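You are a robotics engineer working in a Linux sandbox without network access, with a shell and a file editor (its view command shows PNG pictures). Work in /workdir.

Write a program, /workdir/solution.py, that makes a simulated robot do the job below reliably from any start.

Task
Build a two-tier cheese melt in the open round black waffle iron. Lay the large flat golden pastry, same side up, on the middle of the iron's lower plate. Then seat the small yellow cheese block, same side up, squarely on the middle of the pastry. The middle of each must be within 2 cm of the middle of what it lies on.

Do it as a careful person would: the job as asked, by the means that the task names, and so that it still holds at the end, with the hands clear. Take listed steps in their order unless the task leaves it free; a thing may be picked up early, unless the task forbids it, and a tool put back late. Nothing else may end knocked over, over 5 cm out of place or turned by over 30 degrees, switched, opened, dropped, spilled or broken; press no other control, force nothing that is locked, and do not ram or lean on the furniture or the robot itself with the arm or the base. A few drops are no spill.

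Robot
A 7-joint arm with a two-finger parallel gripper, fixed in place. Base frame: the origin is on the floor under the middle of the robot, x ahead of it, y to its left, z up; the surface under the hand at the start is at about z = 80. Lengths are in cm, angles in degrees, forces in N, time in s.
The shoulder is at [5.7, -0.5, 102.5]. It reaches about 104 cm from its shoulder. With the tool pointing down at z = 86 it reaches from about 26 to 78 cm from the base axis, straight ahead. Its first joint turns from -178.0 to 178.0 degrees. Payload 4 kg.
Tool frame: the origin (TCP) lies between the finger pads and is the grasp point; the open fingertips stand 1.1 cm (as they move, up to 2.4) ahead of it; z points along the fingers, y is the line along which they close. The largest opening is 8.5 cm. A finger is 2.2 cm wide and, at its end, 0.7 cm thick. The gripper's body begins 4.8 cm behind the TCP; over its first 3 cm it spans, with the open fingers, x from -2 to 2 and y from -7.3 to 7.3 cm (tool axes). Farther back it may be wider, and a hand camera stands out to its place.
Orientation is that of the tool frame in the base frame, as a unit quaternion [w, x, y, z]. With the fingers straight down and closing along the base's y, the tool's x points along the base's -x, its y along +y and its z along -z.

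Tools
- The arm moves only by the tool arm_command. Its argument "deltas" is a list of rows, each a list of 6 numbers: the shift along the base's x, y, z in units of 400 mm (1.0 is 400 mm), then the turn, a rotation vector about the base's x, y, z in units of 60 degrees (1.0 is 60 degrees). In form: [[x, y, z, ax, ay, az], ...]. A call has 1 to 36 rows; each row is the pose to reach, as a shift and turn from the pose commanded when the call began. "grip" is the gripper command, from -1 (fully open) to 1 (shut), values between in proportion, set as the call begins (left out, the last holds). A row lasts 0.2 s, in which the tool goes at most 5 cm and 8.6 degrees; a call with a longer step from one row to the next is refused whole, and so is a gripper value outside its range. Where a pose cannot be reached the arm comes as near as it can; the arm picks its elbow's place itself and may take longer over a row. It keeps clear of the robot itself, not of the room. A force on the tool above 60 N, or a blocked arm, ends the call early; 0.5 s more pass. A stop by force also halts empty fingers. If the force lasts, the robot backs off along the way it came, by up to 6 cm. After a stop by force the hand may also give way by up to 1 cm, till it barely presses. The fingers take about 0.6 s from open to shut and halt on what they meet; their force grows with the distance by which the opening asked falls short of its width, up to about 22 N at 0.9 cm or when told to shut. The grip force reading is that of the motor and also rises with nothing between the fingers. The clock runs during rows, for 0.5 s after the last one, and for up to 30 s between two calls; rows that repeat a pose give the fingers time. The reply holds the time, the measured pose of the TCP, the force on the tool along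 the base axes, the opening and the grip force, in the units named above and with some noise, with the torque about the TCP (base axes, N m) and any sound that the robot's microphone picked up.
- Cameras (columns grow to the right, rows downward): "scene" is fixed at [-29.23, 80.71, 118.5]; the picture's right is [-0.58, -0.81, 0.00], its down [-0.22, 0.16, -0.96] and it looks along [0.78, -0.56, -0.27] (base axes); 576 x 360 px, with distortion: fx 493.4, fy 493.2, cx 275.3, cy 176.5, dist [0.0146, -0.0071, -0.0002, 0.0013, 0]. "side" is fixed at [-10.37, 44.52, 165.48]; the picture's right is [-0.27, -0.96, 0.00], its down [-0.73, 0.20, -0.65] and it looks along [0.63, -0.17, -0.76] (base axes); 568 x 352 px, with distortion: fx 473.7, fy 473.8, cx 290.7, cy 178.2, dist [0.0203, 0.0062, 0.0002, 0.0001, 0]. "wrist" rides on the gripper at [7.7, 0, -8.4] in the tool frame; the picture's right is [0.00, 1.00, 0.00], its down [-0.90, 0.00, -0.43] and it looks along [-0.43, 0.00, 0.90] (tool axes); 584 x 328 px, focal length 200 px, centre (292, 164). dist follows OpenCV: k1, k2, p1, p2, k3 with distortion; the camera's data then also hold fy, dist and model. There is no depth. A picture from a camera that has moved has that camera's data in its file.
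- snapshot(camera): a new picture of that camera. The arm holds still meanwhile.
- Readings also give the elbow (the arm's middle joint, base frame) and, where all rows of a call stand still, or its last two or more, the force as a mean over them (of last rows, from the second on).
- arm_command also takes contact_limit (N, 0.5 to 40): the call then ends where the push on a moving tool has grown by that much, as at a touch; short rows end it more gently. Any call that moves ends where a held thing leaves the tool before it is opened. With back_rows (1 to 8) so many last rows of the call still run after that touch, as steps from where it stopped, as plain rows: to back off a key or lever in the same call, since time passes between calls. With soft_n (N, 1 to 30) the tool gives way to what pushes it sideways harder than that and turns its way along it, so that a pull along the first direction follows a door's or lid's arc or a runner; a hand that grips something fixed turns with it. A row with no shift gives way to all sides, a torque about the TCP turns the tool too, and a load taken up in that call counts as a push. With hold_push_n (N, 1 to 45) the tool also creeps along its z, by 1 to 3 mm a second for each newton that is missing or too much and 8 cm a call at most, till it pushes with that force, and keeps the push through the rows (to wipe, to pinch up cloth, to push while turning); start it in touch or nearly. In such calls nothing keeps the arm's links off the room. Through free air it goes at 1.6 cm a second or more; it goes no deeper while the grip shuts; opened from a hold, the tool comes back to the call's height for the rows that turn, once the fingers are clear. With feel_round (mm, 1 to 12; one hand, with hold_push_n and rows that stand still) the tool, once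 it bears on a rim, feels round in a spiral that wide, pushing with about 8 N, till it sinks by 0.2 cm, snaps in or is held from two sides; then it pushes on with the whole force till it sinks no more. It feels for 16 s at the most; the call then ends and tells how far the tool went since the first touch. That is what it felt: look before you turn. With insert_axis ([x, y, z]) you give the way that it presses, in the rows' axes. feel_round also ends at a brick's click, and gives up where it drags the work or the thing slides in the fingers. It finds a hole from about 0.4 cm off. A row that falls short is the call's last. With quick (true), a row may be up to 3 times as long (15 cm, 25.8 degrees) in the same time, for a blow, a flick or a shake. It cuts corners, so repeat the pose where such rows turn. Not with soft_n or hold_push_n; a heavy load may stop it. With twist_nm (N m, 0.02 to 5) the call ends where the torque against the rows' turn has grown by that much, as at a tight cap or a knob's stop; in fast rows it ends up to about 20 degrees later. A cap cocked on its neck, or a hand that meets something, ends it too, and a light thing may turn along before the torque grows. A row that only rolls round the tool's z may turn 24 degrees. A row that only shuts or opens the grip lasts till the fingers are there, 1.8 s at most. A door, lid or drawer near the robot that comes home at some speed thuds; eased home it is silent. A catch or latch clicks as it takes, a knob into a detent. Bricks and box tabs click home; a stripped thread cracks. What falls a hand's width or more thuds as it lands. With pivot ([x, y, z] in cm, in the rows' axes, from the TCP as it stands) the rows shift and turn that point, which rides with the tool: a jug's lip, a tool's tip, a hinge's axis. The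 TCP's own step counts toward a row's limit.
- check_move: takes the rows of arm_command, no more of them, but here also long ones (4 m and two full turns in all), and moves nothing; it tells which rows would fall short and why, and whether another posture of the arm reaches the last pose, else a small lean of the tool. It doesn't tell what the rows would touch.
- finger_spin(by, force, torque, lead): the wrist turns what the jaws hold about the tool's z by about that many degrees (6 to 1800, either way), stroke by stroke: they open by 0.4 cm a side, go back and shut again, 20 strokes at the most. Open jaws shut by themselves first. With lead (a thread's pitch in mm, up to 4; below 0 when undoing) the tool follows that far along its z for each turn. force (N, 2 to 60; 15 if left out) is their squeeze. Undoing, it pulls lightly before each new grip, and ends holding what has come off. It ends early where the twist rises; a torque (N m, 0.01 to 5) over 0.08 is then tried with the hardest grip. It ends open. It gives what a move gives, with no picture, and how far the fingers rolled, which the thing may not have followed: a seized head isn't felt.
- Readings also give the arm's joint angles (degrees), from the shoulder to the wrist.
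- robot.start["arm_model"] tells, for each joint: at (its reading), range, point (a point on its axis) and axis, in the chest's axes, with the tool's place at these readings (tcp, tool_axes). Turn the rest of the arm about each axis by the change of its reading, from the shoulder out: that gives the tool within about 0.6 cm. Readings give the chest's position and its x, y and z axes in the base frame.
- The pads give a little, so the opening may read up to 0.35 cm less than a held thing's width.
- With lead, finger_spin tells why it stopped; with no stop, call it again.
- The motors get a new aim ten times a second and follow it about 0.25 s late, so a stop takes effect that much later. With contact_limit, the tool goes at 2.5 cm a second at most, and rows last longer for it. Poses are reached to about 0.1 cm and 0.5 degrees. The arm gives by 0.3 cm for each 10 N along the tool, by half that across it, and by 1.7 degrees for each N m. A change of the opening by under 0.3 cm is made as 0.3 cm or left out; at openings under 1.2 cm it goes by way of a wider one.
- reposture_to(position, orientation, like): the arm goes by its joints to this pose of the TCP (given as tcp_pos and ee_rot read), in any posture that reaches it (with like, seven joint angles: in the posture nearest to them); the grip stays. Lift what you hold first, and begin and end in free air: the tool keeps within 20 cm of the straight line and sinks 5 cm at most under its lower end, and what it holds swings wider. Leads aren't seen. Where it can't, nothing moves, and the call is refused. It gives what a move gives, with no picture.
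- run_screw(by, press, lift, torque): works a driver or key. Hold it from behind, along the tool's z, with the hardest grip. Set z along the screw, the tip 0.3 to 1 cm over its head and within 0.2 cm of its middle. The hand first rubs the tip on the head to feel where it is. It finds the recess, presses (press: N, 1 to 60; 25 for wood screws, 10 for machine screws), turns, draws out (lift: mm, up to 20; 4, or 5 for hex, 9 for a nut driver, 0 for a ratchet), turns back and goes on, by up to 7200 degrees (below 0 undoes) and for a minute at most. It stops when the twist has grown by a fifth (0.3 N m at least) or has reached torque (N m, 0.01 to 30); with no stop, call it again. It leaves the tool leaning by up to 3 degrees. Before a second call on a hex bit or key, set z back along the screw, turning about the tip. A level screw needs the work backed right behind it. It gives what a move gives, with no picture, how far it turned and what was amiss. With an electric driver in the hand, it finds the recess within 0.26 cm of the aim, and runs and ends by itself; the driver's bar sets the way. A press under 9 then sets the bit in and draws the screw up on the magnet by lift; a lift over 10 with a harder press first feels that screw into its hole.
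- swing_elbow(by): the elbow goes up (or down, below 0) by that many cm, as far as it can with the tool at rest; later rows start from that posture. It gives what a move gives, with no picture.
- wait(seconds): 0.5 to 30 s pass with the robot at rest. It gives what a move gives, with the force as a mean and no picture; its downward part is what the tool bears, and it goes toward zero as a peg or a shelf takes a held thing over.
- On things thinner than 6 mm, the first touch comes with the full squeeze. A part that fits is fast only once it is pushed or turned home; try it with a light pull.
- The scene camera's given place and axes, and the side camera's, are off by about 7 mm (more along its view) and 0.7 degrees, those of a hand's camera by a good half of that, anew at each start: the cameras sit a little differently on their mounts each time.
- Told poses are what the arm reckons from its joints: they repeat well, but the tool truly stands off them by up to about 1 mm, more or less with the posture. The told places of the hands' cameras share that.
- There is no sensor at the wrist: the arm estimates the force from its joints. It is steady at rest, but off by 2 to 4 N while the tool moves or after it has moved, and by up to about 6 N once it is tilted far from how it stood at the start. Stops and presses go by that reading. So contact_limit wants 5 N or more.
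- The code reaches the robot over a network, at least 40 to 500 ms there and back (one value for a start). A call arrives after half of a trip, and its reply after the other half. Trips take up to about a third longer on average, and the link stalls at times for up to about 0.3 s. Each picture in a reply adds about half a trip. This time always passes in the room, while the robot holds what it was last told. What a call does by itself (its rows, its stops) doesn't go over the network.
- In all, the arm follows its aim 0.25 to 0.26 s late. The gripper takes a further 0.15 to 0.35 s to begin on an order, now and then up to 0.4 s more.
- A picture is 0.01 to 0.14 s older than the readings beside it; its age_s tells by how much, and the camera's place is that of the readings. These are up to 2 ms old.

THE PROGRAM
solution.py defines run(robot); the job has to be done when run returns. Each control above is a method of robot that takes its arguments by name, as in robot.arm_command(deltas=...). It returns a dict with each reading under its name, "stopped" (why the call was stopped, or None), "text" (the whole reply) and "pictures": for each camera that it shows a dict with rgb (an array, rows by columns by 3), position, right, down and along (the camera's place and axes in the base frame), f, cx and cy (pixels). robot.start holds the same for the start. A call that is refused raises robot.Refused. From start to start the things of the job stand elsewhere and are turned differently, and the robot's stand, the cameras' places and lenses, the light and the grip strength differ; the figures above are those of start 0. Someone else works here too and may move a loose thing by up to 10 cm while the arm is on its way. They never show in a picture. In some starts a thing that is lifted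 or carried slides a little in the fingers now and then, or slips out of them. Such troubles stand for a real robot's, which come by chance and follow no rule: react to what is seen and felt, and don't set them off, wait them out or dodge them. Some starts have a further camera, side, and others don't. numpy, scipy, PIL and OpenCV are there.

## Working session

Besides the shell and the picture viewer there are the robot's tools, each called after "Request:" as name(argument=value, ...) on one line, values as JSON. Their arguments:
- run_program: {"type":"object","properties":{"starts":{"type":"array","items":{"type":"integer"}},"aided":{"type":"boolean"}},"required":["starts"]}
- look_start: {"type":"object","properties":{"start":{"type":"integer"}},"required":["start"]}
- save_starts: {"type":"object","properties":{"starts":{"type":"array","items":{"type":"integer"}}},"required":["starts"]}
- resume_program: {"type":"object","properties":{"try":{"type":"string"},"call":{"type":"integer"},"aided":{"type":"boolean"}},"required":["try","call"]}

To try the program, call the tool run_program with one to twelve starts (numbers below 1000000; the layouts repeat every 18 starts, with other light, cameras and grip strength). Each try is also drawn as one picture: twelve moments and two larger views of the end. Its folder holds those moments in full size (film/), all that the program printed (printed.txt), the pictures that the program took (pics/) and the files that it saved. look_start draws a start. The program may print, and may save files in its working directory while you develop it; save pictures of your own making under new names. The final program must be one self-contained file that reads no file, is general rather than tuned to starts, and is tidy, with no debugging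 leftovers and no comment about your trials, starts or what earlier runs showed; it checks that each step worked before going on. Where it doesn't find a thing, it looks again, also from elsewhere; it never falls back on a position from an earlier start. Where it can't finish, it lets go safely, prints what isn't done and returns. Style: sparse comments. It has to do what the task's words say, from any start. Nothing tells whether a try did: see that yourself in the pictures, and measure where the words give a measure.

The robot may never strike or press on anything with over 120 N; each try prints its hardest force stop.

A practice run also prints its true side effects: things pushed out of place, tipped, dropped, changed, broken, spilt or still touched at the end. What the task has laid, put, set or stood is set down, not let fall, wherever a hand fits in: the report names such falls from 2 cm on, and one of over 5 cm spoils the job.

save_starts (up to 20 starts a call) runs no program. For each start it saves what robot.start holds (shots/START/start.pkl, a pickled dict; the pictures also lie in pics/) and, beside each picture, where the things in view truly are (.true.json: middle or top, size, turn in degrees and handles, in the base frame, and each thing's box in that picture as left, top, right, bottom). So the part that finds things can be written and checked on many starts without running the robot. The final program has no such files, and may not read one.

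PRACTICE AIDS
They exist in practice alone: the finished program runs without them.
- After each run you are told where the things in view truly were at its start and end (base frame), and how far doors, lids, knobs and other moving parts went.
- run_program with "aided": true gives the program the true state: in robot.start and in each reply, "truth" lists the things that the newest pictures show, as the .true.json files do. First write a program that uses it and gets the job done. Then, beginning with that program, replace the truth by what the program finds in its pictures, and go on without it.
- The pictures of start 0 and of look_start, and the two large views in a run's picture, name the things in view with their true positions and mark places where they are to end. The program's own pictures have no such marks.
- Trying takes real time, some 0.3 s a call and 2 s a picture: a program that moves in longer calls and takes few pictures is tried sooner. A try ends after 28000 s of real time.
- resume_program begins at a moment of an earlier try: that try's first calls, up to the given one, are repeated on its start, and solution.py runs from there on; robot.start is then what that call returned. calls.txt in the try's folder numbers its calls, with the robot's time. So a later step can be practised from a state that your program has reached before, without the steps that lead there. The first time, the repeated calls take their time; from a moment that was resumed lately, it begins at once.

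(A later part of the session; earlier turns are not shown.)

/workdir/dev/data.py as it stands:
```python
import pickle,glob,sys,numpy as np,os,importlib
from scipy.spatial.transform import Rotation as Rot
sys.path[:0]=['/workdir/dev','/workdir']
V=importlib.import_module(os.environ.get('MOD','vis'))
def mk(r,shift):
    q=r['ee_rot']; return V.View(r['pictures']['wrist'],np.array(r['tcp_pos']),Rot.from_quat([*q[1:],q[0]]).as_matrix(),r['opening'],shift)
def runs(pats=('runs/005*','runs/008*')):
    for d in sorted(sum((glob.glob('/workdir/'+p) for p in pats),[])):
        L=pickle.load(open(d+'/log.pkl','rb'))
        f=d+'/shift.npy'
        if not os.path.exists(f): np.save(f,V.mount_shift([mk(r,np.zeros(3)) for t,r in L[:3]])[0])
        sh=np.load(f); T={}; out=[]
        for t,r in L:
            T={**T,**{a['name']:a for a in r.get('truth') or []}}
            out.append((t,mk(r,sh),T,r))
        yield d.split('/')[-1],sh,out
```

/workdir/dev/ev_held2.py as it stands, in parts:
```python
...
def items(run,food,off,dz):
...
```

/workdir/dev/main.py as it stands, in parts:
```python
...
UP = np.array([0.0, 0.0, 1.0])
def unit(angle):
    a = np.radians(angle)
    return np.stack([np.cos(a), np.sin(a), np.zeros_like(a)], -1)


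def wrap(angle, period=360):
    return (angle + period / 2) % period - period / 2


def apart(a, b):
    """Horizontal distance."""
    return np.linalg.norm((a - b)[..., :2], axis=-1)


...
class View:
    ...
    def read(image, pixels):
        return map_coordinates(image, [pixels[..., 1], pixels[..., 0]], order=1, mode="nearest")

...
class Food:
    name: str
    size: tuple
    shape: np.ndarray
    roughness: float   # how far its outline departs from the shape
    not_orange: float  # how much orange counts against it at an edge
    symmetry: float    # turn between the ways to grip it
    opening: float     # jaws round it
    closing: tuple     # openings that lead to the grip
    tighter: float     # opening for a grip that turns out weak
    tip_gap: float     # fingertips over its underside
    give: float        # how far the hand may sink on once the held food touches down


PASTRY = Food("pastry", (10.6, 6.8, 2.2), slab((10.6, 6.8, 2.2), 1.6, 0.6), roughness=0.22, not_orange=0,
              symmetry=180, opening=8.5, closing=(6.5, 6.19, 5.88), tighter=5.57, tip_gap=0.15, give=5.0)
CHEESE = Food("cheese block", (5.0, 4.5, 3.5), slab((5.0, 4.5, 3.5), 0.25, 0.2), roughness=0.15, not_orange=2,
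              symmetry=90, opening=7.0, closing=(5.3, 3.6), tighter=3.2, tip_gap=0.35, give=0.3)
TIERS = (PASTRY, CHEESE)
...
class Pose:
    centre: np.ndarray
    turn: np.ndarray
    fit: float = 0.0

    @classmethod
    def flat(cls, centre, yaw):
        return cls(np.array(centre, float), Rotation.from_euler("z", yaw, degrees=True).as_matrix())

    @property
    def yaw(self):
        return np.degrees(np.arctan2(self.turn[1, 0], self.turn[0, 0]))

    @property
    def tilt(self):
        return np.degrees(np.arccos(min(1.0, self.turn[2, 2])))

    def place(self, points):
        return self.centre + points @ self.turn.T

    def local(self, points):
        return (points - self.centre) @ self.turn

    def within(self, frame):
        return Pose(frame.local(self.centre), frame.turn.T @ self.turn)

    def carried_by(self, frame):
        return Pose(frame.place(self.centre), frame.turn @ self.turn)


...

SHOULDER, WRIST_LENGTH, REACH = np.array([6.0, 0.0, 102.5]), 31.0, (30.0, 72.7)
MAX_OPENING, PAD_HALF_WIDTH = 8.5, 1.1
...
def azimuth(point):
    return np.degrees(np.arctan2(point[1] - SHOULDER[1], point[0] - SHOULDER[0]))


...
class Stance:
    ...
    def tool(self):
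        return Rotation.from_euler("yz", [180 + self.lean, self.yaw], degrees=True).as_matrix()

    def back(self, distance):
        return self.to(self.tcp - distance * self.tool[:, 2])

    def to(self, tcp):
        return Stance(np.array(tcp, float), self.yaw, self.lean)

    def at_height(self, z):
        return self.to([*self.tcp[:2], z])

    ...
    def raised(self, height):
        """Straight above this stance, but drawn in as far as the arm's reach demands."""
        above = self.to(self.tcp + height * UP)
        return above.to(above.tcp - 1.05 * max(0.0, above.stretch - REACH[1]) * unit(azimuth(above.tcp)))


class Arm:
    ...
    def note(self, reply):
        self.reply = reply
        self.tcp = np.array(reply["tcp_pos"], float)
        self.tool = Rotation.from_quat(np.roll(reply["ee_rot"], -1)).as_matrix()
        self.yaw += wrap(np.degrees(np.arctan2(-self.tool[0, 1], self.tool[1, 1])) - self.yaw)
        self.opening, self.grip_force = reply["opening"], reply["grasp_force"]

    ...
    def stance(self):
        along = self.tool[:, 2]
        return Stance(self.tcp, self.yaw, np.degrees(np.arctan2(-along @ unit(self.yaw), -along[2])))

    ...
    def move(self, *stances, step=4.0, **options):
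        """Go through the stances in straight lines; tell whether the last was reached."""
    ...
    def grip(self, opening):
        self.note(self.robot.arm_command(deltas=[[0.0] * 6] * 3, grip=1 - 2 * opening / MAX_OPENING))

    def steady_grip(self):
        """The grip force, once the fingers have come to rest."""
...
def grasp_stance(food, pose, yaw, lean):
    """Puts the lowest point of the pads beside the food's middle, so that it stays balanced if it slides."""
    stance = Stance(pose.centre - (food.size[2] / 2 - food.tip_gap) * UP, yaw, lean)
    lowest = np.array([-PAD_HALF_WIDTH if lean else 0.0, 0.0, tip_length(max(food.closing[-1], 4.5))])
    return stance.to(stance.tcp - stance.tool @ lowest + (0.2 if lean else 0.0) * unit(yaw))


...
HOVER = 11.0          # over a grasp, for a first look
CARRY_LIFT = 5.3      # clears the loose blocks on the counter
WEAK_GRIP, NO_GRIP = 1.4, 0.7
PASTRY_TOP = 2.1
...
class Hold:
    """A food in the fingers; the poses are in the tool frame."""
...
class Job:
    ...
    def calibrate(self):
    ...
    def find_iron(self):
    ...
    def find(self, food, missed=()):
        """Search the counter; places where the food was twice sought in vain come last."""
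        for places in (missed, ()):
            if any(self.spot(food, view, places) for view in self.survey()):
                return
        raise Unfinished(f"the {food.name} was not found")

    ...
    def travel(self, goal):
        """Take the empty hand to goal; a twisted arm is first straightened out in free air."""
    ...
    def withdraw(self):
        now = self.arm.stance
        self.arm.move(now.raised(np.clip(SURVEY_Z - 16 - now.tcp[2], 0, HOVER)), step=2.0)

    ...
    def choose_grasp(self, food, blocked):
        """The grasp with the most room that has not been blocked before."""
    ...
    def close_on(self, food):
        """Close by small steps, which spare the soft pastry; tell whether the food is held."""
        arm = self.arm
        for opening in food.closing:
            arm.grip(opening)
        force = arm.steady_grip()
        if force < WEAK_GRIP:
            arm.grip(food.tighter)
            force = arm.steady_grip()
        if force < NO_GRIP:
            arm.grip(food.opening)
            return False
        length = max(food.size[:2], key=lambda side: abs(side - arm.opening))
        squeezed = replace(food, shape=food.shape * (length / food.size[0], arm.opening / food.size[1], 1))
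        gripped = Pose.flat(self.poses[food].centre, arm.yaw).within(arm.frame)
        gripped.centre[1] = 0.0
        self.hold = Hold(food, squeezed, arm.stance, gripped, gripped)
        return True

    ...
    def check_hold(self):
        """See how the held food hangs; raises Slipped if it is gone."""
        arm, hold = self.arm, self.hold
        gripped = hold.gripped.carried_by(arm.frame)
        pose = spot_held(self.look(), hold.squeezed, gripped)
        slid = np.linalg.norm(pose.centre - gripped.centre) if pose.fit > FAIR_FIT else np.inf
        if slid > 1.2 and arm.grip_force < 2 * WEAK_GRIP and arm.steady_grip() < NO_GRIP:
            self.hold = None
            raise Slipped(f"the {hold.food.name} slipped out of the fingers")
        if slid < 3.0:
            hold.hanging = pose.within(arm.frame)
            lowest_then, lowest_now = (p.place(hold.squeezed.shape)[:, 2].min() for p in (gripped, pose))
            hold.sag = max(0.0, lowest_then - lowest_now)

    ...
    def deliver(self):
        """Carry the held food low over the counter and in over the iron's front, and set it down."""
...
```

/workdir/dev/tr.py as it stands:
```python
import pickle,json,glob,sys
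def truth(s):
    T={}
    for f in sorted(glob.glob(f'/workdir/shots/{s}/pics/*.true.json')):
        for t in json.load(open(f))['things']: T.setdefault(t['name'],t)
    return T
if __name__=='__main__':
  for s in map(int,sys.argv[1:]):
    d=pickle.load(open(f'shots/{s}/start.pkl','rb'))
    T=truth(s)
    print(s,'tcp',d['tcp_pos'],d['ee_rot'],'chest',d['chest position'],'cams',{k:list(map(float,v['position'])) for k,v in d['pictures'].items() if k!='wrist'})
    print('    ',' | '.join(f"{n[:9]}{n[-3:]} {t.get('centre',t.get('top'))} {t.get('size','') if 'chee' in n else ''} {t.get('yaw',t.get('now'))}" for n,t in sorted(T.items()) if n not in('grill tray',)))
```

Request:
resume_program(try="043_start333", call=19)

```text
start 333: the program ran to its end; ended at 217 s after 120 calls; force stops 0; side effects: cheese pastry is still touched; picture: runs/045_start333/film.png
truly, at the start (base frame, cm): cheese pastry middle [36.8, 72.6, 81.1], turned -90.0 degrees; waffle iron plate top [63.5, 26.5, 84.1], turned -90.0 degrees; yellow cheese block middle [34.7, 33.6, 81.7], turned -127.0 degrees
truly, at the end (base frame, cm): cheese pastry middle [37.3, 63.8, 81.1], turned -86.0 degrees; waffle iron plate top [63.5, 26.5, 84.1], turned -90.0 degrees; yellow cheese block middle [34.7, 33.6, 81.7], turned -127.0 degrees; olive tongs arm middle [64.7, 48.5, 88.8], turned to -0.0 degrees (shut 0.0, open 7.0); olives pail middle [66.0, 46.8, 87.5], turned -28.0 degrees; olive tongs middle [66.6, 50.4, 90.7], turned -85.0 degrees; waffle iron plug middle [33.8, 28.5, 55.1], turned 115.0 degrees
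truly, parts that move: olive tongs arm turns from 0 (shut) to 7 (open) degrees: -0 at the start, -0 to -0 on the way, -0 at the end
6.44/1.5 6.12/2.8 | 6.12 2.9 dent 0.07
6.52/0.8 6.04/3.6 | 6.04 3.5 dent 0.01
6.36/1.4 6.16/2.8 | 6.16 2.8 dent 0.05
6.44/1.6 6.12/2.9 | 6.12 2.6 dent 0.14
6.52/1.2 6.12/3.3 | 6.12 3.3 dent -0.03
6.52/1.8 6.12/3.1 | 6.12 3.1 dent 0.02
6.52/1.3 6.28/1.5L | 6.28 1.0 dent 0.35
6.56/0.2L 6.28/1.4L | 6.24 1.3 dent 0.32
6.56/0.1 6.00/2.0 | 6.0 2.2 dent 0.35
6.52/0.4 6.08/1.7 | 6.08 1.7 dent 0.38
6.56/0.3 6.00/2.7 | 6.0 2.7 dent 0.23
6.52/1.2 6.08/1.5 | 6.08 2.1 dent 0.29
6.56/1.1 6.32/1.2L | 6.28 0.9 dent 0.37
6.56/0.2 6.00/2.6 | 6.0 2.4 dent 0.30
6.52/1.0 6.24/0.8L | 6.24 0.8 dent 0.43
6.56/0.6 6.00/2.7 | 6.0 2.7 dent 0.23
6.52/0.9 6.16/1.5L | 6.16 1.5 dent 0.35
6.56/0.1 6.00/1.9 | 6.0 2.0 dent 0.39
6.52/0.5 6.24/1.1L | 6.24 1.1 dent 0.36
6.52/0.3 6.08/2.0 | 6.08 2.0 dent 0.31
```

```bash
cd /workdir && cat > dev/exp_chat.py <<'EOF'

def run(robot):
    a=Arm(robot)
    g=a.stance
    def s(): r=a.reply; return f"{r['opening']:.2f}/{r['grasp_force']:.1f}{'L' if r['stopped'] else ''}"
    def truth():
        r=robot.snapshot(camera='wrist'); t=[t for t in r['truth'] if 'pastry' in t['name']]
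        return t[0] if t else None
    home=g
    for steps in PLAN:
        t=truth()
        if t is None or t['tilt']>5 or abs(t['centre'][2]-81.1)>.3: print('odd',t); break
        g=grasp_stance(PASTRY,Pose.flat(t['centre'],0),g.yaw+wrap(t['yaw']-g.yaw,90),round(g.lean))
        a.move(g.at_height(a.tcp[2])); a.move(g,step=1.0)
        q=[]
        for o in steps: a.grip(o); q.append(s())
        q.append(f'| {a.steady_grip():.1f} |')
        for goal,step in ((g.raised(1.5),0.75),(g.raised(5.3),3),(g.to(g.tcp+(-2,-14,5.3)),3),(home.at_height(g.tcp[2]+5.3),3)):
            a.move(goal,step=step); t=truth()
            q.append(f"{s()} [{t['centre'][2]-a.tcp[2]:.1f} t{t['tilt']}]" if t else 'none')
            if t is None or t['centre'][2]-a.tcp[2]<-3: break
        print(' '.join(q))
        a.move(a.stance.at_height(g.tcp[2]+2.5));a.move(a.stance.at_height(g.tcp[2]),step=0.3,contact_limit=5)
        a.grip(8.5); a.move(a.stance.at_height(87))
PLAN=[(6.5,),(6.6,),(6.7,)]+[(6.5,6.19)]*7
EOF
cat dev/main.py dev/exp_chat.py > solution.py
```

```text
(no output)
```

Request:
resume_program(try="043_start333", call=19, aided=true)

```text
start 333: the program ran to its end; ended at 271 s after 182 calls; force stops 0; side effects: cheese pastry was let fall 3 cm into its place; picture: runs/046_start333/film.png
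truly, at the start (base frame, cm): cheese pastry middle [36.8, 72.6, 81.1], turned -90.0 degrees; waffle iron plate top [63.5, 26.5, 84.1], turned -90.0 degrees; yellow cheese block middle [34.7, 33.6, 81.7], turned -127.0 degrees
truly, at the end (base frame, cm): cheese pastry middle [37.3, 64.7, 81.1], turned -86.0 degrees; waffle iron plate top [63.5, 26.5, 84.1], turned -90.0 degrees; yellow cheese block middle [34.7, 33.6, 81.7], turned -127.0 degrees; olive tongs arm middle [64.7, 48.5, 88.8], turned to -0.0 degrees (shut 0.0, open 7.0); olive tongs middle [66.6, 50.4, 90.7], turned -85.0 degrees; olives pail middle [66.0, 46.8, 87.5], turned -28.0 degrees
truly, parts that move: olive tongs arm turns from 0 (shut) to 7 (open) degrees: -0 at the start, -0 to -0 on the way, -0 at the end; waffle iron lid turns from 0 (shut) to 84 (open) degrees: 84 at the start, 84 to 84 on the way, 84 at the end
6.44/2.0 | 1.9 | 6.44/0.9L [-1.2 t12] 6.44/0.6 [-1.2 t12] 6.44/0.8 [-1.3 t12] 6.44/0.8 [-1.2 t12]
6.56/1.6 | 1.4 | 6.52/0.8L [-1.4 t10] 6.52/1.2 [-2.0 t35] 6.56/0.6 [-2.7 t50] 6.52/0.1 [-6.2 t0]
6.72/0.4 | 0.4 | 6.72/0.0 [-2.4 t0] 6.72/0.0 [-6.2 t0]
6.32/2.0 6.72/10.3L | 4.1 | 6.00/3.5 [-1.1 t0] 6.00/2.8 [-1.0 t0] 6.00/2.9 [-1.0 t0] 6.00/3.4 [-1.0 t1]
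6.36/1.9 6.16/2.6 | 2.6 | 6.12/2.2 [-1.0 t0] 6.24/6.0 [-1.6 t10] 6.12/2.7 [-1.6 t11] 6.12/2.0 [-1.6 t10]
6.32/1.9 6.24/1.1L | 0.9 | 6.24/1.0 [-1.2 t8] 6.24/0.9 [-1.1 t8] 6.24/0.9 [-1.0 t8] 6.24/0.7 [-1.2 t7]
6.52/0.1L 6.20/1.5L | 0.7 | 6.20/0.7 [-0.9 t2] 6.20/0.8 [-0.9 t2] 6.20/1.1 [-1.0 t2] 6.20/0.9 [-1.0 t5]
6.52/0.3 6.24/1.3L | 1.2 | 6.20/1.0 [-1.1 t8] 6.20/0.6 [-1.1 t8] 6.20/0.7 [-1.1 t8] 6.20/0.4 [-1.2 t8]
6.56/0.2 6.00/1.6 | 1.9 | 6.00/1.4 [-1.1 t13] 6.00/2.0 [-1.2 t13] 6.00/1.9 [-1.2 t13] 6.00/1.7 [-1.1 t13]
6.56/0.1 6.04/2.4 | 2.7 | 6.00/1.9 [-1.2 t8] 6.04/3.4 [-2.0 t16] 6.28/0.1L [-6.2 t0]
```

```bash
cd /workdir && cat > dev/exp_chat2.py <<'EOF'

def run(robot):
    a=Arm(robot)
    base=a.stance
    def s(): r=a.reply; return f"{r['opening']:.2f}/{r['grasp_force']:.1f}{'L' if r['stopped'] else ''}"
    for c in range(24):
        a.grip(7.3)
        q=[]
        for o in STEPS: a.grip(o); q.append(s())
        f=a.steady_grip()
        print(' '.join(q),'|',a.opening,f,f'{6.86-a.opening-f/4.3:.2f}')
STEPS=(6.45,6.08)
EOF
cat dev/main.py dev/exp_chat2.py > solution.py
```

```text
(no output)
```

Request:
resume_program(try="043_start333", call=19)

```text
start 333: the program ran to its end; ended at 232 s after 126 calls; force stops 0; side effects: cheese pastry is still touched; picture: runs/047_start333/film.png
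truly, at the start (base frame, cm): cheese pastry middle [36.8, 72.6, 81.1], turned -90.0 degrees; waffle iron plate top [63.5, 26.5, 84.1], turned -90.0 degrees; yellow cheese block middle [34.7, 33.6, 81.7], turned -127.0 degrees
truly, at the end (base frame, cm): cheese pastry middle [37.4, 64.4, 81.1], turned -86.0 degrees; waffle iron plate top [63.5, 26.5, 84.1], turned -90.0 degrees; yellow cheese block middle [34.7, 33.6, 81.7], turned -127.0 degrees; olive tongs arm middle [64.7, 48.5, 88.8], turned to -0.0 degrees (shut 0.0, open 7.0); olives pail middle [66.0, 46.8, 87.5], turned -28.0 degrees; olive tongs middle [66.6, 50.4, 90.7], turned -85.0 degrees; waffle iron plug middle [33.8, 28.5, 55.1], turned 115.0 degrees
truly, parts that move: olive tongs arm turns from 0 (shut) to 7 (open) degrees: -0 at the start, -0 to -0 on the way, -0 at the end
6.28/2.1 6.04/3.2 | 6.04 3.1 0.10
6.48/1.6 6.00/3.3 | 6.0 4.0 -0.07
6.40/1.4 6.16/1.6L | 6.16 0.8 0.51
6.48/0.4 5.92/2.7 | 5.92 2.1 0.45
6.52/0.8 5.92/2.5 | 5.92 2.5 0.36
6.52/0.5 6.12/0.9L | 6.12 1.0 0.51
6.52/0.3 6.40/11.7L | 6.04 2.0 0.35
6.52/0.1 5.88/2.7 | 5.88 2.4 0.42
6.52/0.5 7.00/0.0L | 6.12 1.8 0.32
6.52/0.7 6.08/1.9L | 6.08 1.8 0.36
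6.48/0.1 5.92/1.9 | 5.92 1.9 0.50
6.44/0.5 5.92/2.3 | 5.92 2.3 0.41
6.52/0.2 5.88/2.4 | 5.88 2.4 0.42
6.48/0.1 7.00/0.1L | 6.0 2.1 0.37
6.52/0.7 6.16/1.8L | 6.12 1.5 0.39
6.44/0.1 5.92/2.1 | 5.92 2.3 0.41
6.52/0.6 5.88/2.8 | 5.88 2.8 0.33
6.48/0.3 6.04/3.2L | 6.0 1.7 0.46
6.52/0.5 6.08/2.2L | 6.08 1.4 0.45
6.48/0.2 5.92/2.7 | 5.92 2.3 0.41
6.52/0.7 5.88/2.9 | 5.88 2.3 0.45
6.48/0.3 6.88/2.6L | 5.96 2.3 0.37
6.48/0.1 6.00/2.6L | 5.96 1.8 0.48
6.48/0.5 6.40/9.3L | 6.0 1.8 0.44
```

```bash
cd /workdir && cat dev/ev_plan.py; ls dev; grep -n "choose_grasp\|^carry\|^put_back\|^set_down" runs/043_start331/log.txt | cut -c1-170 | tail -32
```

```text
import os; os.environ['MOD']='main'
from data import *
from tr import truth
import collections
rng=np.random.default_rng(0)
res=collections.Counter(); bad=[]
for s in range(18):
    T={**truth(s+18),**truth(s)}
    I=V.Iron(np.array(T['waffle iron plate']['top']),0.); pail=I.centre+[2.5,20.3,0]
    t=T['cheese pastry']
    for k in range(61):
        d=0 if k==0 else rng.uniform(4,10); c=np.array(t['centre'])+d*V.unit(rng.uniform(0,360)); pose=V.Pose.flat(c,t['yaw']+(rng.uniform(-15,15) if k else 0))
        pts=pose.place(V.PASTRY.shape)
        if V.apart(pts,pail).min()<9.5 or V.apart(c,pail)<13 or V.apart(pts,I.centre).min()<11: continue
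        opts=[]
        for cost,g in V.grasps(V.PASTRY,pose):
            way=[g.raised(h) for h in np.linspace(0,11,5)]
            cr=max(V.crowding(V.PASTRY,x,I,pail) for x in way)
            pen=-9
            for x in way:
                p=x.tcp+np.vstack([*V.hand_parts(8.5),V.HAND_BULK])@x.tool.T
                pen=max(pen,(np.interp(p[:,2],(80,91),(8.3,9.4))-V.apart(p,pail))[p[:,2]<95.5].max(initial=-9))
            opts.append((cost+cr+abs(g.yaw)/150,pen,g))
        if not opts: res['none']+=1; bad.append((s,c.round(0),'none')); continue
        b=min(opts,key=lambda a:a[0])
        if k==0: print(s,c,I.centre,round(b[0],1),round(b[1],1),round(b[2].yaw),b[2].lean)
        res['ok' if b[1]<0 else 'graze' if b[1]<1 else 'hit']+=1
        if b[1]>1: bad.append((s,(c-pail)[:2].round(0),round(b[1],1),round(b[2].yaw),b[2].lean))
print(res)
for b in bad[::2]: print(b)
a.png
b.png
c.png
cal.py
ch.py
collect1.py
collect2.py
d.png
data.py
e.png
ev_all.py
ev_col.py
ev_food.py
ev_hand.py
ev_held.py
ev_held2.py
ev_heldc.py
ev_hue.py
ev_hue2.py
ev_iron.py
ev_pail.py
ev_plan.py
ev_stack.py
ev_starts.py
ev_twist.py
ev_twist2.py
exp_bright.py
exp_chat.py
exp_chat2.py
exp_grip.py
exp_look.py
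exp_slip.py
exp_twist.py
f.png
geo.py
gripcorr.py
gripstats.py
i.txt
lg.sh
load.py
main.py
main_v1.py
main_v2.py
main_v3.py
main_v4.py
main_x.py
mont.py
q.py
rect.py
showlog.py
tr.py
vis.py
wrap.py
15:    choose_grasp Stance(tcp=array([37.64, 45.02, 82.02]), yaw=np.float64(-90.62961799770791), lean=0)
19:    choose_grasp Stance(tcp=array([37.81, 45.1 , 82.02]), yaw=np.float64(-89.80669112793191), lean=0)
32:carry 38.2 [37.82, 45.08, 83.54] F [-0.8, 0.5, -3.2] o 5.96 3.3 j7 45.8  
36:carry 39.8 [37.88, 45.17, 87.49] F [-0.8, -0.6, -2.6] o 6.16 10.7 j7 44.6  
40:carry 41.2 [37.86, 45.08, 89.03] F [-0.7, -0.1, -0.9] o 5.91 3.5 j7 44.4  
44:carry 42.6 [36.3, 45.14, 89.1] F [-0.1, 0.5, -0.4] o 5.91 3.3 j7 43.8  
48:carry 46.5 [36.18, 21.51, 89.01] F [0.2, 1.4, -0.6] o 5.91 3.3 j7 142.5  
52:carry 48.0 [39.27, 21.64, 91.28] F [-1.6, -1.3, -1.4] o 5.91 3.0 j7 145.3  
56:carry 50.5 [53.29, 21.65, 91.17] F [-1.1, -0.5, 0.1] o 5.91 3.2 j7 154.1  
62:carry 52.3 [58.45, 21.46, 91.18] F [-2.4, -0.2, -0.7] o 5.91 2.9 j7 156.9  
68:set_down 53.7 [58.59, 21.53, 91.17] F [-3.2, -0.5, -0.6] o 5.91 3.7 j7 156.6  
69:set_down 56.1 [58.49, 21.64, 87.66] F [-0.3, -0.8, 1.1] o 5.91 3.3 j7 156.1  
70:set_down 58.6 [58.45, 21.6, 86.34] F [-0.2, -0.8, 3.6] o 5.96 4.9 j7 156.1 stopped in row 10: the held thing left the tool; the command 
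77:    choose_grasp Stance(tcp=array([26.03, 25.76, 82.5 ]), yaw=np.float64(42.29797526342574), lean=0)
81:    choose_grasp Stance(tcp=array([25.97, 25.75, 82.5 ]), yaw=np.float64(42.794703517119245), lean=0)
86:    choose_grasp Stance(tcp=array([25.91, 18.66, 82.63]), yaw=np.float64(-44.237493818161795), lean=46)
90:    choose_grasp Stance(tcp=array([26.24, 18.38, 82.5 ]), yaw=np.float64(-43.670202193263805), lean=54)
94:    choose_grasp Stance(tcp=array([26.17, 18.47, 82.5 ]), yaw=np.float64(-43.992869213090245), lean=54)
106:carry 95.2 [26.13, 18.42, 83.96] F [2.4, -0.3, -4.2] o 4.92 36.9 j7 159.1  
110:carry 96.8 [26.1, 18.42, 84.95] F [2.2, 0.3, -3.7] o 4.92 36.7 j7 158.3  
114:carry 98.5 [26.24, 18.39, 88.39] F [2.1, -0.1, -2.3] o 4.92 37.3 j7 155.7  
118:carry 101.2 [30.03, 19.57, 88.39] F [-1.6, 0.2, -2.2] o 4.92 36.7 j7 175.2  REACH
122:carry 102.6 [30.09, 19.54, 88.35] F [-0.9, 0.5, -2.4] o 4.92 36.9 j7 175.5  REACH
126:carry 104.1 [30.2, 19.5, 88.34] F [-1.9, 0.9, -2.2] o 4.92 36.8 j7 175.4  REACH
130:carry 105.4 [30.3, 19.56, 88.31] F [-1.6, 1.3, -2.5] o 4.92 36.9 j7 175.5  REACH
134:carry 106.9 [30.4, 19.56, 88.28] F [-1.8, 1.1, -2.4] o 4.92 36.3 j7 175.3  REACH
138:carry 108.3 [30.4, 19.54, 88.64] F [-1.3, 1.9, -3.2] o 4.92 37.0 j7 174.1  
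142:carry 110.9 [26.14, 18.32, 88.48] F [2.9, -0.8, -2.7] o 4.92 36.9 j7 154.6  
146:set_down 112.2 [26.14, 18.47, 88.5] F [2.3, -1.4, -2.5] o 4.92 36.7 j7 154.7  
147:set_down 114.8 [26.11, 18.44, 84.03] F [1.7, -0.5, -0.3] o 4.92 36.6 j7 157.8  
148:set_down 117.4 [26.21, 18.42, 82.73] F [1.5, -0.7, -0.8] o 4.92 36.9 j7 159.0  
```

```bash
cd /workdir && cp dev/main.py dev/main_v5.py && python3 - <<'EOF'
import re
p='dev/main.py'; s=open(p).read()
def rep(a,b):
    global s
    assert s.count(a)==1,(a,s.count(a)); s=s.replace(a,b)
rep('''    closing: tuple     # openings that lead to the grip
    tighter: float     # opening for a grip that turns out weak
''','''    closing: tuple     # openings that lead to the grip
''')
rep("closing=(6.5, 6.19, 5.88), tighter=5.57, ","closing=(6.5, 6.12), ")
rep("closing=(5.3, 3.6), tighter=3.2, ","closing=(5.3, 3.6), ")
rep("WEAK_GRIP, NO_GRIP = 1.4, 0.7","FIRM_GRIP, WEAK_GRIP, NO_GRIP = 1.6, 0.7, 0.4")
rep('''        """Close by small steps, which spare the soft pastry; tell whether the food is held."""
        arm = self.arm
        for opening in food.closing:
            arm.grip(opening)
        force = arm.steady_grip()
        if force < WEAK_GRIP:
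            arm.grip(food.tighter)
            force = arm.steady_grip()
        if force < NO_GRIP:
            arm.grip(food.opening)
            return False
''','''        """Tell whether the food is held. A weak grip is taken anew, as a tighter one would crush the pastry."""
        arm = self.arm
        for least in (FIRM_GRIP, FIRM_GRIP, FIRM_GRIP, WEAK_GRIP):
            for opening in food.closing:
                arm.grip(opening)
            if arm.steady_grip() > least:
                break
            arm.grip(food.opening)
        else:
            return False
''')
rep("arm.grip_force < 2 * WEAK_GRIP and","arm.grip_force < 2 * FIRM_GRIP and")
rep("31.0, (30.0, 72.7)","31.0, (25.5, 72.7)")
rep('''    @property
    def stretch(self):
        return np.linalg.norm(self.back(WRIST_LENGTH).tcp - SHOULDER)

    def raised(self, height):
        """Straight above this stance, but drawn in as far as the arm's reach demands."""
        above = self.to(self.tcp + height * UP)
        return above.to(above.tcp - 1.05 * max(0.0, above.stretch - REACH[1]) * unit(azimuth(above.tcp)))
''','''    @property
    def wrist(self):
        return self.tcp - WRIST_LENGTH * self.tool[:, 2]

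    @property
    def stretch(self):
        return np.linalg.norm(self.wrist - SHOULDER)

    def raised(self, height):
        """Straight above this stance, but drawn in or pushed out as far as the arm's reach demands."""
        above = self.to(self.tcp + height * UP)
        excess = above.stretch - np.clip(above.stretch, *REACH)
        return above.to(above.tcp - 1.05 * excess * unit(azimuth(above.wrist)))
''')
rep('''    def back(self, distance):
        return self.to(self.tcp - distance * self.tool[:, 2])

''','')
open(p,'w').write(s)
EOF
grep -n "\.back(" dev/main.py; cat > /tmp/c.py <<'EOF'
import os; os.environ['MOD']='main'
import sys; sys.path.insert(0,'/workdir/dev')
from data import *
from tr import truth
for s in range(18):
    T={**truth(s+18),**truth(s)}
    c=[v for k,v in T.items() if 'yellow' in k]
    print(s,T['waffle iron plate']['top'],T['cheese pastry']['centre'],T['cheese pastry']['yaw'],c and (c[0]['centre'],c[0]['yaw'],round(float(V.apart(np.array(c[0]['centre']),V.SHOULDER)),1)))
EOF
cd dev && python3 /tmp/c.py
```

```text
0 [58.5, 26.5, 84.1] [42.9, 62.6, 81.1] -90.0 ([34.9, 22.7, 81.7], -2.0, 36.7)
1 [63.5, 26.5, 84.1] [33.0, 70.9, 81.1] -90.0 ([36.6, 35.1, 81.7], 14.0, 46.6)
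2 [63.5, 26.5, 84.1] [45.0, 49.3, 81.1] -90.0 ([32.9, 27.9, 81.7], -115.0, 38.8)
3 [58.5, 31.5, 84.1] [41.9, 60.5, 81.1] -90.0 ([37.3, 40.3, 81.7], -110.0, 51.0)
4 [68.5, 21.5, 84.1] [46.5, 38.7, 81.1] -90.0 ([37.7, 16.4, 81.7], -179.0, 35.7)
5 [63.5, 26.5, 84.1] [37.8, 47.0, 81.1] -90.0 ([39.8, 29.6, 81.7], -129.0, 44.9)
6 [63.5, 26.5, 84.1] [44.7, 69.2, 81.1] -90.0 ([35.1, 39.7, 81.7], 152.0, 49.2)
7 [58.5, 21.5, 84.1] [37.9, 45.1, 81.1] -90.0 ([26.1, 25.8, 81.7], -138.0, 32.7)
8 [63.5, 26.5, 84.1] [40.4, 61.1, 81.1] -90.0 ([40.4, 21.6, 81.7], -144.0, 40.6)
9 [63.5, 26.5, 84.1] [36.8, 72.6, 81.1] -90.0 ([34.7, 33.6, 81.7], -127.0, 44.2)
10 [63.5, 21.5, 84.1] [52.2, 61.6, 81.1] -90.0 ([34.4, 28.0, 81.7], -97.0, 39.9)
11 [58.5, 26.5, 84.1] [32.7, 43.1, 81.1] -90.0 ([35.1, 31.5, 81.7], 132.0, 42.9)
12 [63.5, 31.5, 84.1] [45.4, 74.8, 81.1] -90.0 ([35.6, 41.7, 81.7], 145.0, 51.1)
13 [58.5, 26.5, 84.1] [30.6, 69.4, 81.1] -90.0 ([31.8, 33.1, 81.7], -34.0, 42.0)
14 [58.5, 26.5, 84.1] [39.8, 69.9, 81.1] -90.0 ([27.9, 35.3, 81.7], -60.0, 41.5)
15 [58.5, 26.5, 84.1] [34.7, 64.3, 81.1] -90.0 ([25.4, 34.2, 81.7], 164.0, 39.3)
16 [63.5, 26.5, 84.1] [43.0, 50.9, 81.1] -90.0 ([41.9, 16.9, 81.7], -56.0, 39.7)
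17 [63.5, 31.5, 84.1] [37.9, 76.4, 81.1] -90.0 ([42.8, 37.6, 81.7], -147.0, 52.6)
```

```bash
cd /workdir && cat > dev/exp_kin.py <<'EOF'

CARRY_LIFT = 1.6
def _run(robot):
    job = Job(robot); a = job.arm
    job.calibrate(); job.find_iron()
    job.check_hold = lambda: None
    job.sees_goal = lambda: True
    job.set_down = lambda seat: None
    globals()['clutter'] = lambda *k: 0
    rng = np.random.default_rng(SEED)
    cases = []
    for k in range(N):
        r, az = rng.uniform(19, 29), rng.uniform(10, 65)
        cases.append((CHEESE, SHOULDER[:2] + r * unit(az)[:2], rng.uniform(0, 90)))
    for food, xy, yaw in cases:
        pose = job.poses[food] = Pose.flat([*xy, 80 + food.size[2] / 2], yaw)
        job.poses[PASTRY] = Pose.flat(job.iron.centre + 1.1 * UP, 0)
        try:
            g = job.choose_grasp(food, [])
        except Unfinished as e:
            print(xy.round(), e); continue
        job.travel(g.raised(HOVER))
        e1 = np.linalg.norm(a.tcp - g.raised(HOVER).tcp)
        ok = a.move(g.to(g.tcp + 4 * UP), step=2)
        j = a.reply['joint angles']
        gr = pose.within(Pose(g.tcp, g.tool))
        job.hold = Hold(food, food, g, gr, gr)
        try:
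            job.deliver(); res = 'ok'
        except Unfinished as e:
            res = 'FAIL ' + str(a.tcp.round()) + str(a.reply['joint angles'])
        job.hold = None
        job.withdraw()
        print(xy.round(), f'r{apart(xy, SHOULDER[:2]):.0f} rel{g.yaw - azimuth(g.tcp):.0f} lean{g.lean} hov{e1:.1f}', ok, '' if ok else j, res)
SEED, N = 1, 22
EOF
cat dev/main.py dev/wrap.py dev/exp_kin.py > solution.py
```

```text
(no output)
```

Request:
run_program(starts=[7])

```text
start 7: the program ran to its end; ended at 380 s after 223 calls; force stops 0; side effects: none; picture: runs/048_start7/film.png
truly, at the start (base frame, cm): cheese pastry middle [37.9, 45.1, 81.1], turned -90.0 degrees; waffle iron plate top [58.5, 21.5, 84.1], turned -90.0 degrees; yellow cheese block middle [26.1, 25.8, 81.7], turned -138.0 degrees; white cheese piece middle [30.0, 9.0, 81.5], turned -90.0 degrees; waffle iron middle [57.9, 21.5, 83.0], turned -90.0 degrees; waffle iron lid middle [67.9, 21.5, 95.5], turned to 84.0 degrees (shut 0.0, open 84.0); olive tongs arm middle [59.7, 43.5, 88.8], turned to -0.0 degrees (shut 0.0, open 7.0); olive tongs middle [61.6, 45.4, 90.7], turned -85.0 degrees
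truly, at the end (base frame, cm): cheese pastry middle [37.9, 45.1, 81.1], turned -90.0 degrees; waffle iron plate top [58.5, 21.5, 84.1], turned -90.0 degrees; yellow cheese block middle [25.7, 28.8, 81.7], turned -135.0 degrees; waffle iron lid middle [67.9, 21.5, 95.5], turned to 84.0 degrees (shut 0.0, open 84.0); waffle iron middle [57.9, 21.5, 83.0], turned -90.0 degrees; olive tongs arm middle [59.7, 43.5, 88.8], turned to -0.0 degrees (shut 0.0, open 7.0); olives pail middle [61.0, 41.8, 87.5], turned -28.0 degrees; olive tongs middle [61.6, 45.4, 90.7], turned -85.0 degrees; party grill middle [56.5, -9.0, 84.6], turned -86.0 degrees; grill tray middle [52.2, -9.1, 82.2], slid to 0.0 (shut 0.0, open 19.0); white cheese piece middle [30.0, 9.0, 81.5], turned -90.0 degrees; waffle iron cord middle [56.3, 19.5, 56.5]
truly, parts that move: waffle iron lid turns from 0 (shut) to 84 (open) degrees: 84 at the start, 84 to 84 on the way, 84 at the end; olive tongs arm turns from 0 (shut) to 7 (open) degrees: -0 at the start, -0 to -0 on the way, -0 at the end; grill tray slides from 0 (shut) to 190 (open) mm: 0 at the start, 0 to 0 on the way, 0 at the end
[17. 21.] r24 rel-49 lean0 hov0.1 True  ok
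[31. 13.] r28 rel-79 lean0 hov0.1 True  ok
[29. 15.] r27 rel-73 lean0 hov0.0 True  ok
[18. 15.] r19 rel-91 lean38 hov0.1 True  FAIL [24. 17. 88.][-52.1, 31.3, -62.2, 144.7, -26.2, 24.9, 118.5]
[19. 18.] r22 rel-26 lean30 hov0.1 True  ok
[28.  7.] r24 rel-161 lean0 hov0.1 True  ok
[25.  9.] r21 rel-46 lean30 hov0.1 True  FAIL [34. 18. 89.][-40.9, 34.6, -86.2, 144.9, 90.8, 27.7, -69.6]
[23. 13.] r22 rel-38 lean30 hov0.0 True  ok
[24. 22.] r29 rel-181 lean0 hov0.1 True  ok
[27.  7.] r22 rel-21 lean30 hov0.1 True  ok
[29.  7.] r24 rel-140 lean0 hov0.1 True  ok
[25. 18.] r27 rel-51 lean0 hov0.1 True  ok
[21. 12.] r19 rel-87 lean30 hov0.1 True  FAIL [28. 16. 89.][-57.9, 40.8, -89.1, 145.2, 48.5, 21.6, 12.4]
[20. 14.] r20 rel-58 lean30 hov0.1 True  FAIL [31. 19. 89.][-42.9, 34.4, -86.4, 145.0, 82.4, 21.7, -49.7]
[29. 10.] r25 rel-129 lean0 hov0.1 True  ok
[25. 15.] r24 rel-60 lean0 hov0.2 True  ok
[18. 17.] r20 rel-83 lean30 hov0.1 True  FAIL [27. 19. 89.][-47.7, 38.6, -88.5, 144.9, 58.4, 20.3, -6.2]
[31.  9.] r27 rel-128 lean0 hov0.1 True  ok
[26.  5.] r21 rel-27 lean30 hov0.1 True  FAIL [34. 17. 89.][-46.0, 36.1, -85.8, 145.0, 88.8, 24.6, -59.3]
[21. 23.] r28 rel-196 lean0 hov0.1 True  ok
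[27.  4.] r22 rel-42 lean30 hov0.1 True  FAIL [35. 17. 89.][-42.7, 34.3, -85.7, 145.0, 91.4, 28.2, -71.5]
[21. 22.] r26 rel-211 lean0 hov0.1 True  ok
```

```bash
cd /workdir && sed -i 's/31.0, (25.5, 72.7)/31.0, (25.0, 72.7)/' dev/main.py && python3 - <<'EOF'
s=open('/workdir/dev/exp_kin.py').read()
s=s.replace('''        r, az = rng.uniform(19, 29), rng.uniform(10, 65)
        cases.append((CHEESE, SHOULDER[:2] + r * unit(az)[:2], rng.uniform(0, 90)))
''','''        cases.append((PASTRY, np.array([rng.uniform(24, 54), rng.uniform(68, 86)]), rng.uniform(65, 115)))
''').replace("pose = job.poses[food] = Pose.flat([*xy, 80 + food.size[2] / 2], yaw)\n        job.poses[PASTRY] = Pose.flat(job.iron.centre + 1.1 * UP, 0)","job.poses[PASTRY] = Pose.flat(job.iron.centre + 1.1 * UP, 0)\n        pose = job.poses[food] = Pose.flat([*xy, 80 + food.size[2] / 2], yaw)").replace("SEED, N = 1, 22","SEED, N = 2, 20")
open('/workdir/dev/exp_kin2.py','w').write(s)
EOF
cat dev/main.py dev/wrap.py dev/exp_kin2.py > solution.py
```

```text
(no output)
```

Request:
run_program(starts=[13])

```text
start 13: the program ran to its end; ended at 471 s after 206 calls; force stops 0; side effects: none; picture: runs/049_start13/film.png
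truly, at the start (base frame, cm): cheese pastry middle [30.6, 69.4, 81.1], turned -90.0 degrees; waffle iron plate top [58.5, 26.5, 84.1], turned -90.0 degrees; yellow cheese block middle [31.8, 33.1, 81.7], turned -34.0 degrees; party grill middle [56.5, -4.0, 84.6], turned -86.0 degrees; waffle iron lid middle [67.9, 26.5, 95.5], turned to 84.0 degrees (shut 0.0, open 84.0); grill tray middle [52.2, -4.1, 82.2], slid to 0.0 (shut 0.0, open 19.0); white cheese piece middle [30.0, 14.0, 81.5], turned -90.0 degrees; waffle iron middle [57.9, 26.5, 83.0], turned -90.0 degrees
truly, at the end (base frame, cm): cheese pastry middle [28.0, 63.3, 81.1], turned -86.0 degrees; waffle iron plate top [58.5, 26.5, 84.1], turned -90.0 degrees; yellow cheese block middle [31.8, 33.1, 81.7], turned -34.0 degrees; waffle iron lid middle [67.9, 26.5, 95.5], turned to 84.0 degrees (shut 0.0, open 84.0); waffle iron middle [57.9, 26.5, 83.0], turned -90.0 degrees; olive tongs arm middle [59.7, 48.5, 88.8], turned to -0.0 degrees (shut 0.0, open 7.0); olives pail middle [61.0, 46.8, 87.5], turned -28.0 degrees; olive tongs middle [61.6, 50.4, 90.7], turned -85.0 degrees; party grill middle [56.5, -4.0, 84.6], turned -86.0 degrees; grill tray middle [52.2, -4.1, 82.2], slid to 0.0 (shut 0.0, open 19.0); white cheese piece middle [30.0, 14.0, 81.5], turned -90.0 degrees; waffle iron cord middle [56.3, 24.5, 56.5]
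truly, parts that move: waffle iron lid turns from 0 (shut) to 84 (open) degrees: 84 at the start, 84 to 84 on the way, 84 at the end; grill tray slides from 0 (shut) to 190 (open) mm: 0 at the start, 0 to 0 on the way, 0 at the end; olive tongs arm turns from 0 (shut) to 7 (open) degrees: -0 at the start, -0 to -0 on the way, -0 at the end
[32. 73.] r78 rel-145 lean30 hov0.0 True  ok
[27. 79.] r81 rel-154 lean30 hov0.1 True  ok
[30. 69.] r73 rel-172 lean30 hov0.1 True  ok
[44. 78.] r87 rel-172 lean30 hov0.1 True  ok
[37. 80.] r86 rel-163 lean30 hov0.1 True  ok
[43. 85.] r93 rel-147 lean54 hov0.1 True  ok
[36. 71.] r77 rel-165 lean30 hov45.4 True  ok
[39. 84.] r90 rel-144 lean54 hov0.1 True  ok
[34. 85.] r89 rel-163 lean38 hov0.1 True  FAIL [37. 26. 88.][111.7, 35.0, 64.8, 136.4, 2.0, 3.8, -59.1]
[45. 70.] r80 rel-171 lean30 hov44.8 True  ok
[30. 84.] r87 rel-155 lean38 hov0.1 True  ok
[49. 80.] r91 rel-156 lean46 hov0.1 True  ok
[39. 79.] r86 rel-139 lean38 hov0.1 True  ok
[37. 84.] r90 rel-154 lean46 hov0.1 True  ok
[49. 77.] r88 rel-141 lean46 hov0.1 True  ok
[34. 77.] r82 rel-174 lean30 hov0.2 True  ok
[27. 69.] r72 rel-153 lean30 hov0.2 True  ok
[38. 84.] r90 rel-142 lean54 hov0.2 True  ok
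[36. 86.] r90 rel-156 lean46 hov0.0 True  ok
[47. 75.] r86 rel-167 lean30 hov0.1 True  ok
```

```bash
cd /workdir && grep -n "REACH\|untwist" runs/049_start13/log.txt | cut -c1-150; grep -v "^  " runs/049_start13/log.txt | cut -c1-130 | sed -n 58,112p
```

```text
73:travel 131.0 [39.95, 26.06, 94.96] F [-1.8, 0.5, 0.3] o 8.51 0.1 j7 27.4  REACH
96:untwist 182.7 [37.01, 37.79, 113.97] F [-1.3, 1.7, 1.9] o 8.51 0.2 j7 83.1  
97:untwist 185.9 [39.42, 41.63, 111.27] F [0.1, 1.0, 3.2] o 8.51 0.1 j7 101.2  
98:untwist 189.2 [36.59, 38.1, 113.37] F [1.2, -0.3, 2.0] o 8.51 0.0 j7 115.3  
99:untwist 192.5 [33.0, 32.08, 116.01] F [0.9, 0.1, -1.4] o 8.51 0.1 j7 128.7  
105:carry 209.1 [36.73, 26.01, 88.02] F [-0.1, 1.7, 0.1] o 8.51 0.0 j7 -59.1  REACH
106:carry 210.0 [36.72, 26.02, 88.02] F [0.0, 1.6, 0.1] o 8.51 0.1 j7 -59.1  REACH
107:carry 210.8 [36.72, 26.02, 88.02] F [-0.1, 1.7, 0.1] o 8.51 0.0 j7 -59.1  REACH
108:carry 211.7 [36.72, 26.02, 88.02] F [-0.1, 1.7, 0.0] o 8.51 0.0 j7 -59.1  REACH
109:carry 212.6 [36.72, 26.02, 88.02] F [-0.1, 1.4, 0.1] o 8.51 0.0 j7 -59.1  REACH
110:withdraw 213.5 [36.72, 26.02, 88.02] F [-0.1, 1.7, 0.2] o 8.51 0.0 j7 -59.1  REACH
112:travel 214.4 [36.72, 26.02, 88.02] F [-0.1, 1.7, 0.0] o 8.51 0.1 j7 -59.1  REACH
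carry 121.7 [52.51, 26.22, 89.63] F [-2.7, 1.6, 0.8] o 8.51 0.1 j7 -2.8  
carry 123.0 [57.51, 26.33, 89.6] F [-1.9, 1.2, 1.2] o 8.51 0.0 j7 -2.6  
withdraw 124.9 [57.45, 26.38, 100.05] F [-1.2, 1.4, -0.2] o 8.51 0.0 j7 8.6  
travel 131.0 [39.95, 26.06, 94.96] F [-1.8, 0.5, 0.3] o 8.51 0.1 j7 27.4  REACH
_run 136.5 [35.73, 71.17, 86.28] F [0.4, -1.1, 1.6] o 8.51 0.1 j7 47.3  
carry 137.6 [35.84, 71.18, 87.79] F [0.5, -0.6, 0.0] o 8.51 0.0 j7 47.0  
carry 138.5 [35.69, 71.17, 87.88] F [0.7, 0.2, 0.3] o 8.51 0.1 j7 47.0  
carry 139.4 [35.75, 71.24, 87.88] F [1.4, 0.1, 0.2] o 8.51 0.0 j7 46.9  
carry 143.3 [36.61, 25.86, 87.86] F [-0.5, 0.2, 0.4] o 8.51 0.0 j7 31.5  
carry 144.4 [39.53, 26.08, 89.89] F [-0.8, 2.2, -0.4] o 8.51 0.0 j7 31.2  
carry 146.3 [53.52, 26.23, 89.76] F [-1.7, 1.2, 0.3] o 8.51 0.0 j7 29.9  
carry 147.3 [58.34, 26.28, 89.82] F [-1.4, 0.4, 0.1] o 8.51 0.1 j7 28.3  
withdraw 149.2 [58.34, 26.28, 100.03] F [-0.2, 0.2, -1.7] o 8.51 0.0 j7 26.1  
travel 154.8 [39.47, 83.07, 93.2] F [3.3, -0.8, 2.2] o 8.51 0.1 j7 64.9  
_run 156.3 [39.71, 83.02, 86.04] F [3.1, -1.1, 3.3] o 8.51 0.1 j7 70.3  
carry 157.3 [39.64, 83.06, 87.57] F [2.2, -1.5, 2.6] o 8.51 0.1 j7 69.3  
carry 158.2 [39.74, 83.04, 87.55] F [1.9, -1.8, 2.6] o 8.51 0.1 j7 68.6  
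carry 159.3 [35.68, 82.94, 87.65] F [2.7, -1.5, 2.4] o 8.51 0.1 j7 71.5  
carry 169.2 [36.5, 25.99, 87.61] F [-0.7, 1.7, 1.2] o 8.51 0.0 j7 11.1  
carry 170.3 [39.62, 26.07, 89.72] F [-2.3, -0.4, 0.2] o 8.51 0.1 j7 20.2  
carry 172.3 [52.53, 26.16, 89.59] F [-2.2, -0.2, 0.1] o 8.51 0.1 j7 40.8  
carry 173.7 [57.55, 26.35, 89.69] F [-2.4, 0.7, -0.1] o 8.51 0.1 j7 47.9  
withdraw 175.6 [57.51, 26.33, 99.99] F [-0.7, 0.0, -1.2] o 8.51 0.0 j7 62.7  
travel 178.7 [32.94, 31.98, 116.04] F [-1.4, 0.7, 0.5] o 8.51 0.0 j7 67.5  
untwist 182.7 [37.01, 37.79, 113.97] F [-1.3, 1.7, 1.9] o 8.51 0.2 j7 83.1  
untwist 185.9 [39.42, 41.63, 111.27] F [0.1, 1.0, 3.2] o 8.51 0.1 j7 101.2  
untwist 189.2 [36.59, 38.1, 113.37] F [1.2, -0.3, 2.0] o 8.51 0.0 j7 115.3  
untwist 192.5 [33.0, 32.08, 116.01] F [0.9, 0.1, -1.4] o 8.51 0.1 j7 128.7  
travel 196.9 [33.58, 84.2, 93.26] F [1.2, -0.9, 1.4] o 8.51 0.1 j7 29.5  
_run 199.2 [33.56, 84.12, 86.28] F [1.3, 0.1, 1.5] o 8.51 0.0 j7 33.1  
carry 200.3 [33.52, 84.06, 87.79] F [1.9, -0.9, 0.4] o 8.51 0.0 j7 31.4  
carry 201.3 [33.55, 84.16, 87.82] F [1.7, -1.7, 1.6] o 8.51 0.0 j7 32.7  
carry 208.2 [36.59, 25.94, 87.92] F [0.3, 1.9, 0.3] o 8.51 0.0 j7 -59.2  
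carry 209.1 [36.73, 26.01, 88.02] F [-0.1, 1.7, 0.1] o 8.51 0.0 j7 -59.1  REACH
carry 210.0 [36.72, 26.02, 88.02] F [0.0, 1.6, 0.1] o 8.51 0.1 j7 -59.1  REACH
carry 210.8 [36.72, 26.02, 88.02] F [-0.1, 1.7, 0.1] o 8.51 0.0 j7 -59.1  REACH
carry 211.7 [36.72, 26.02, 88.02] F [-0.1, 1.7, 0.0] o 8.51 0.0 j7 -59.1  REACH
carry 212.6 [36.72, 26.02, 88.02] F [-0.1, 1.4, 0.1] o 8.51 0.0 j7 -59.1  REACH
withdraw 213.5 [36.72, 26.02, 88.02] F [-0.1, 1.7, 0.2] o 8.51 0.0 j7 -59.1  REACH
travel 214.4 [36.72, 26.02, 88.02] F [-0.1, 1.7, 0.0] o 8.51 0.1 j7 -59.1  REACH
_run 219.7 [44.82, 69.76, 86.26] F [1.8, -0.6, 0.7] o 8.51 0.0 j7 1.9  
carry 220.8 [44.83, 69.74, 87.76] F [1.3, -0.3, 0.4] o 8.51 0.0 j7 2.3  
carry 221.6 [44.8, 69.76, 87.88] F [0.5, -0.5, 0.2] o 8.51 0.0 j7 2.1  
carry 222.9 [35.86, 69.53, 87.88] F [2.1, -1.2, 0.2] o 8.51 0.1 j7 -8.7  
carry 226.6 [36.54, 25.96, 87.79] F [-1.1, 1.2, 0.0] o 8.51 0.1 j7 -74.2  
carry 227.7 [39.51, 26.05, 89.91] F [-0.1, 0.2, -0.7] o 8.51 0.1 j7 -68.9  
carry 229.7 [53.53, 26.24, 89.76] F [-0.3, 0.5, 0.5] o 8.51 0.1 j7 -49.2  
carry 230.8 [58.36, 26.34, 89.79] F [-0.8, 0.2, 0.0] o 8.51 0.0 j7 -43.3  
withdraw 232.7 [58.31, 26.33, 100.05] F [0.3, 0.8, -1.6] o 8.51 0.1 j7 -39.2  
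travel 237.8 [30.21, 83.44, 93.23] F [2.9, -0.8, 1.4] o 8.51 0.1 j7 26.8  
_run 239.4 [30.11, 83.48, 86.35] F [2.1, -0.7, 1.5] o 8.51 0.0 j7 27.2  
carry 240.5 [30.14, 83.5, 87.88] F [2.8, -1.3, 0.3] o 8.51 0.1 j7 27.5  
carry 241.3 [30.11, 83.5, 87.88] F [2.5, -1.4, 1.3] o 8.51 0.0 j7 27.3  
carry 247.5 [36.52, 25.83, 87.97] F [-0.9, 1.5, 0.7] o 8.51 0.0 j7 -141.7  
carry 248.7 [39.62, 26.11, 89.79] F [-1.2, 1.6, 0.2] o 8.51 0.0 j7 -129.7  
```

```bash
cd /workdir && grep -n " 131.0 s\| 209.1 s\| 208.2 s\| 124.9 s\| 201.3 s" runs/049_start13/calls.txt; cat > dev/exp_sing.py <<'EOF'

def run(robot):
    a = Arm(robot); a.yaw = -180 + wrap(a.yaw + 180)
    def s(tag): print(tag, a.tcp.round(1), a.reply['joint angles'], a.reply['elbow'], a.reply['time'], a.reply['text'][a.reply['text'].find('chest axes'):].split('\n', 1)[-1][:200].replace('\n', ' '))
    s('start')
    goal = a.stance.to(a.tcp + (3, 0, 2))
    print(a.move(goal)); s('moved')
    a.note(robot.swing_elbow(by=15)); s('swung')
    print(a.move(goal)); s('moved')
    print(a.move(goal.to(goal.tcp + (14, 0, 0)))); s('moved')
EOF
cat dev/main.py dev/exp_sing.py > solution.py
```

```text
62:62 124.9 s arm_command
63:63 131.0 s arm_command
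91:91 201.3 s arm_command
92:92 208.2 s arm_command
93:93 209.1 s arm_command
```

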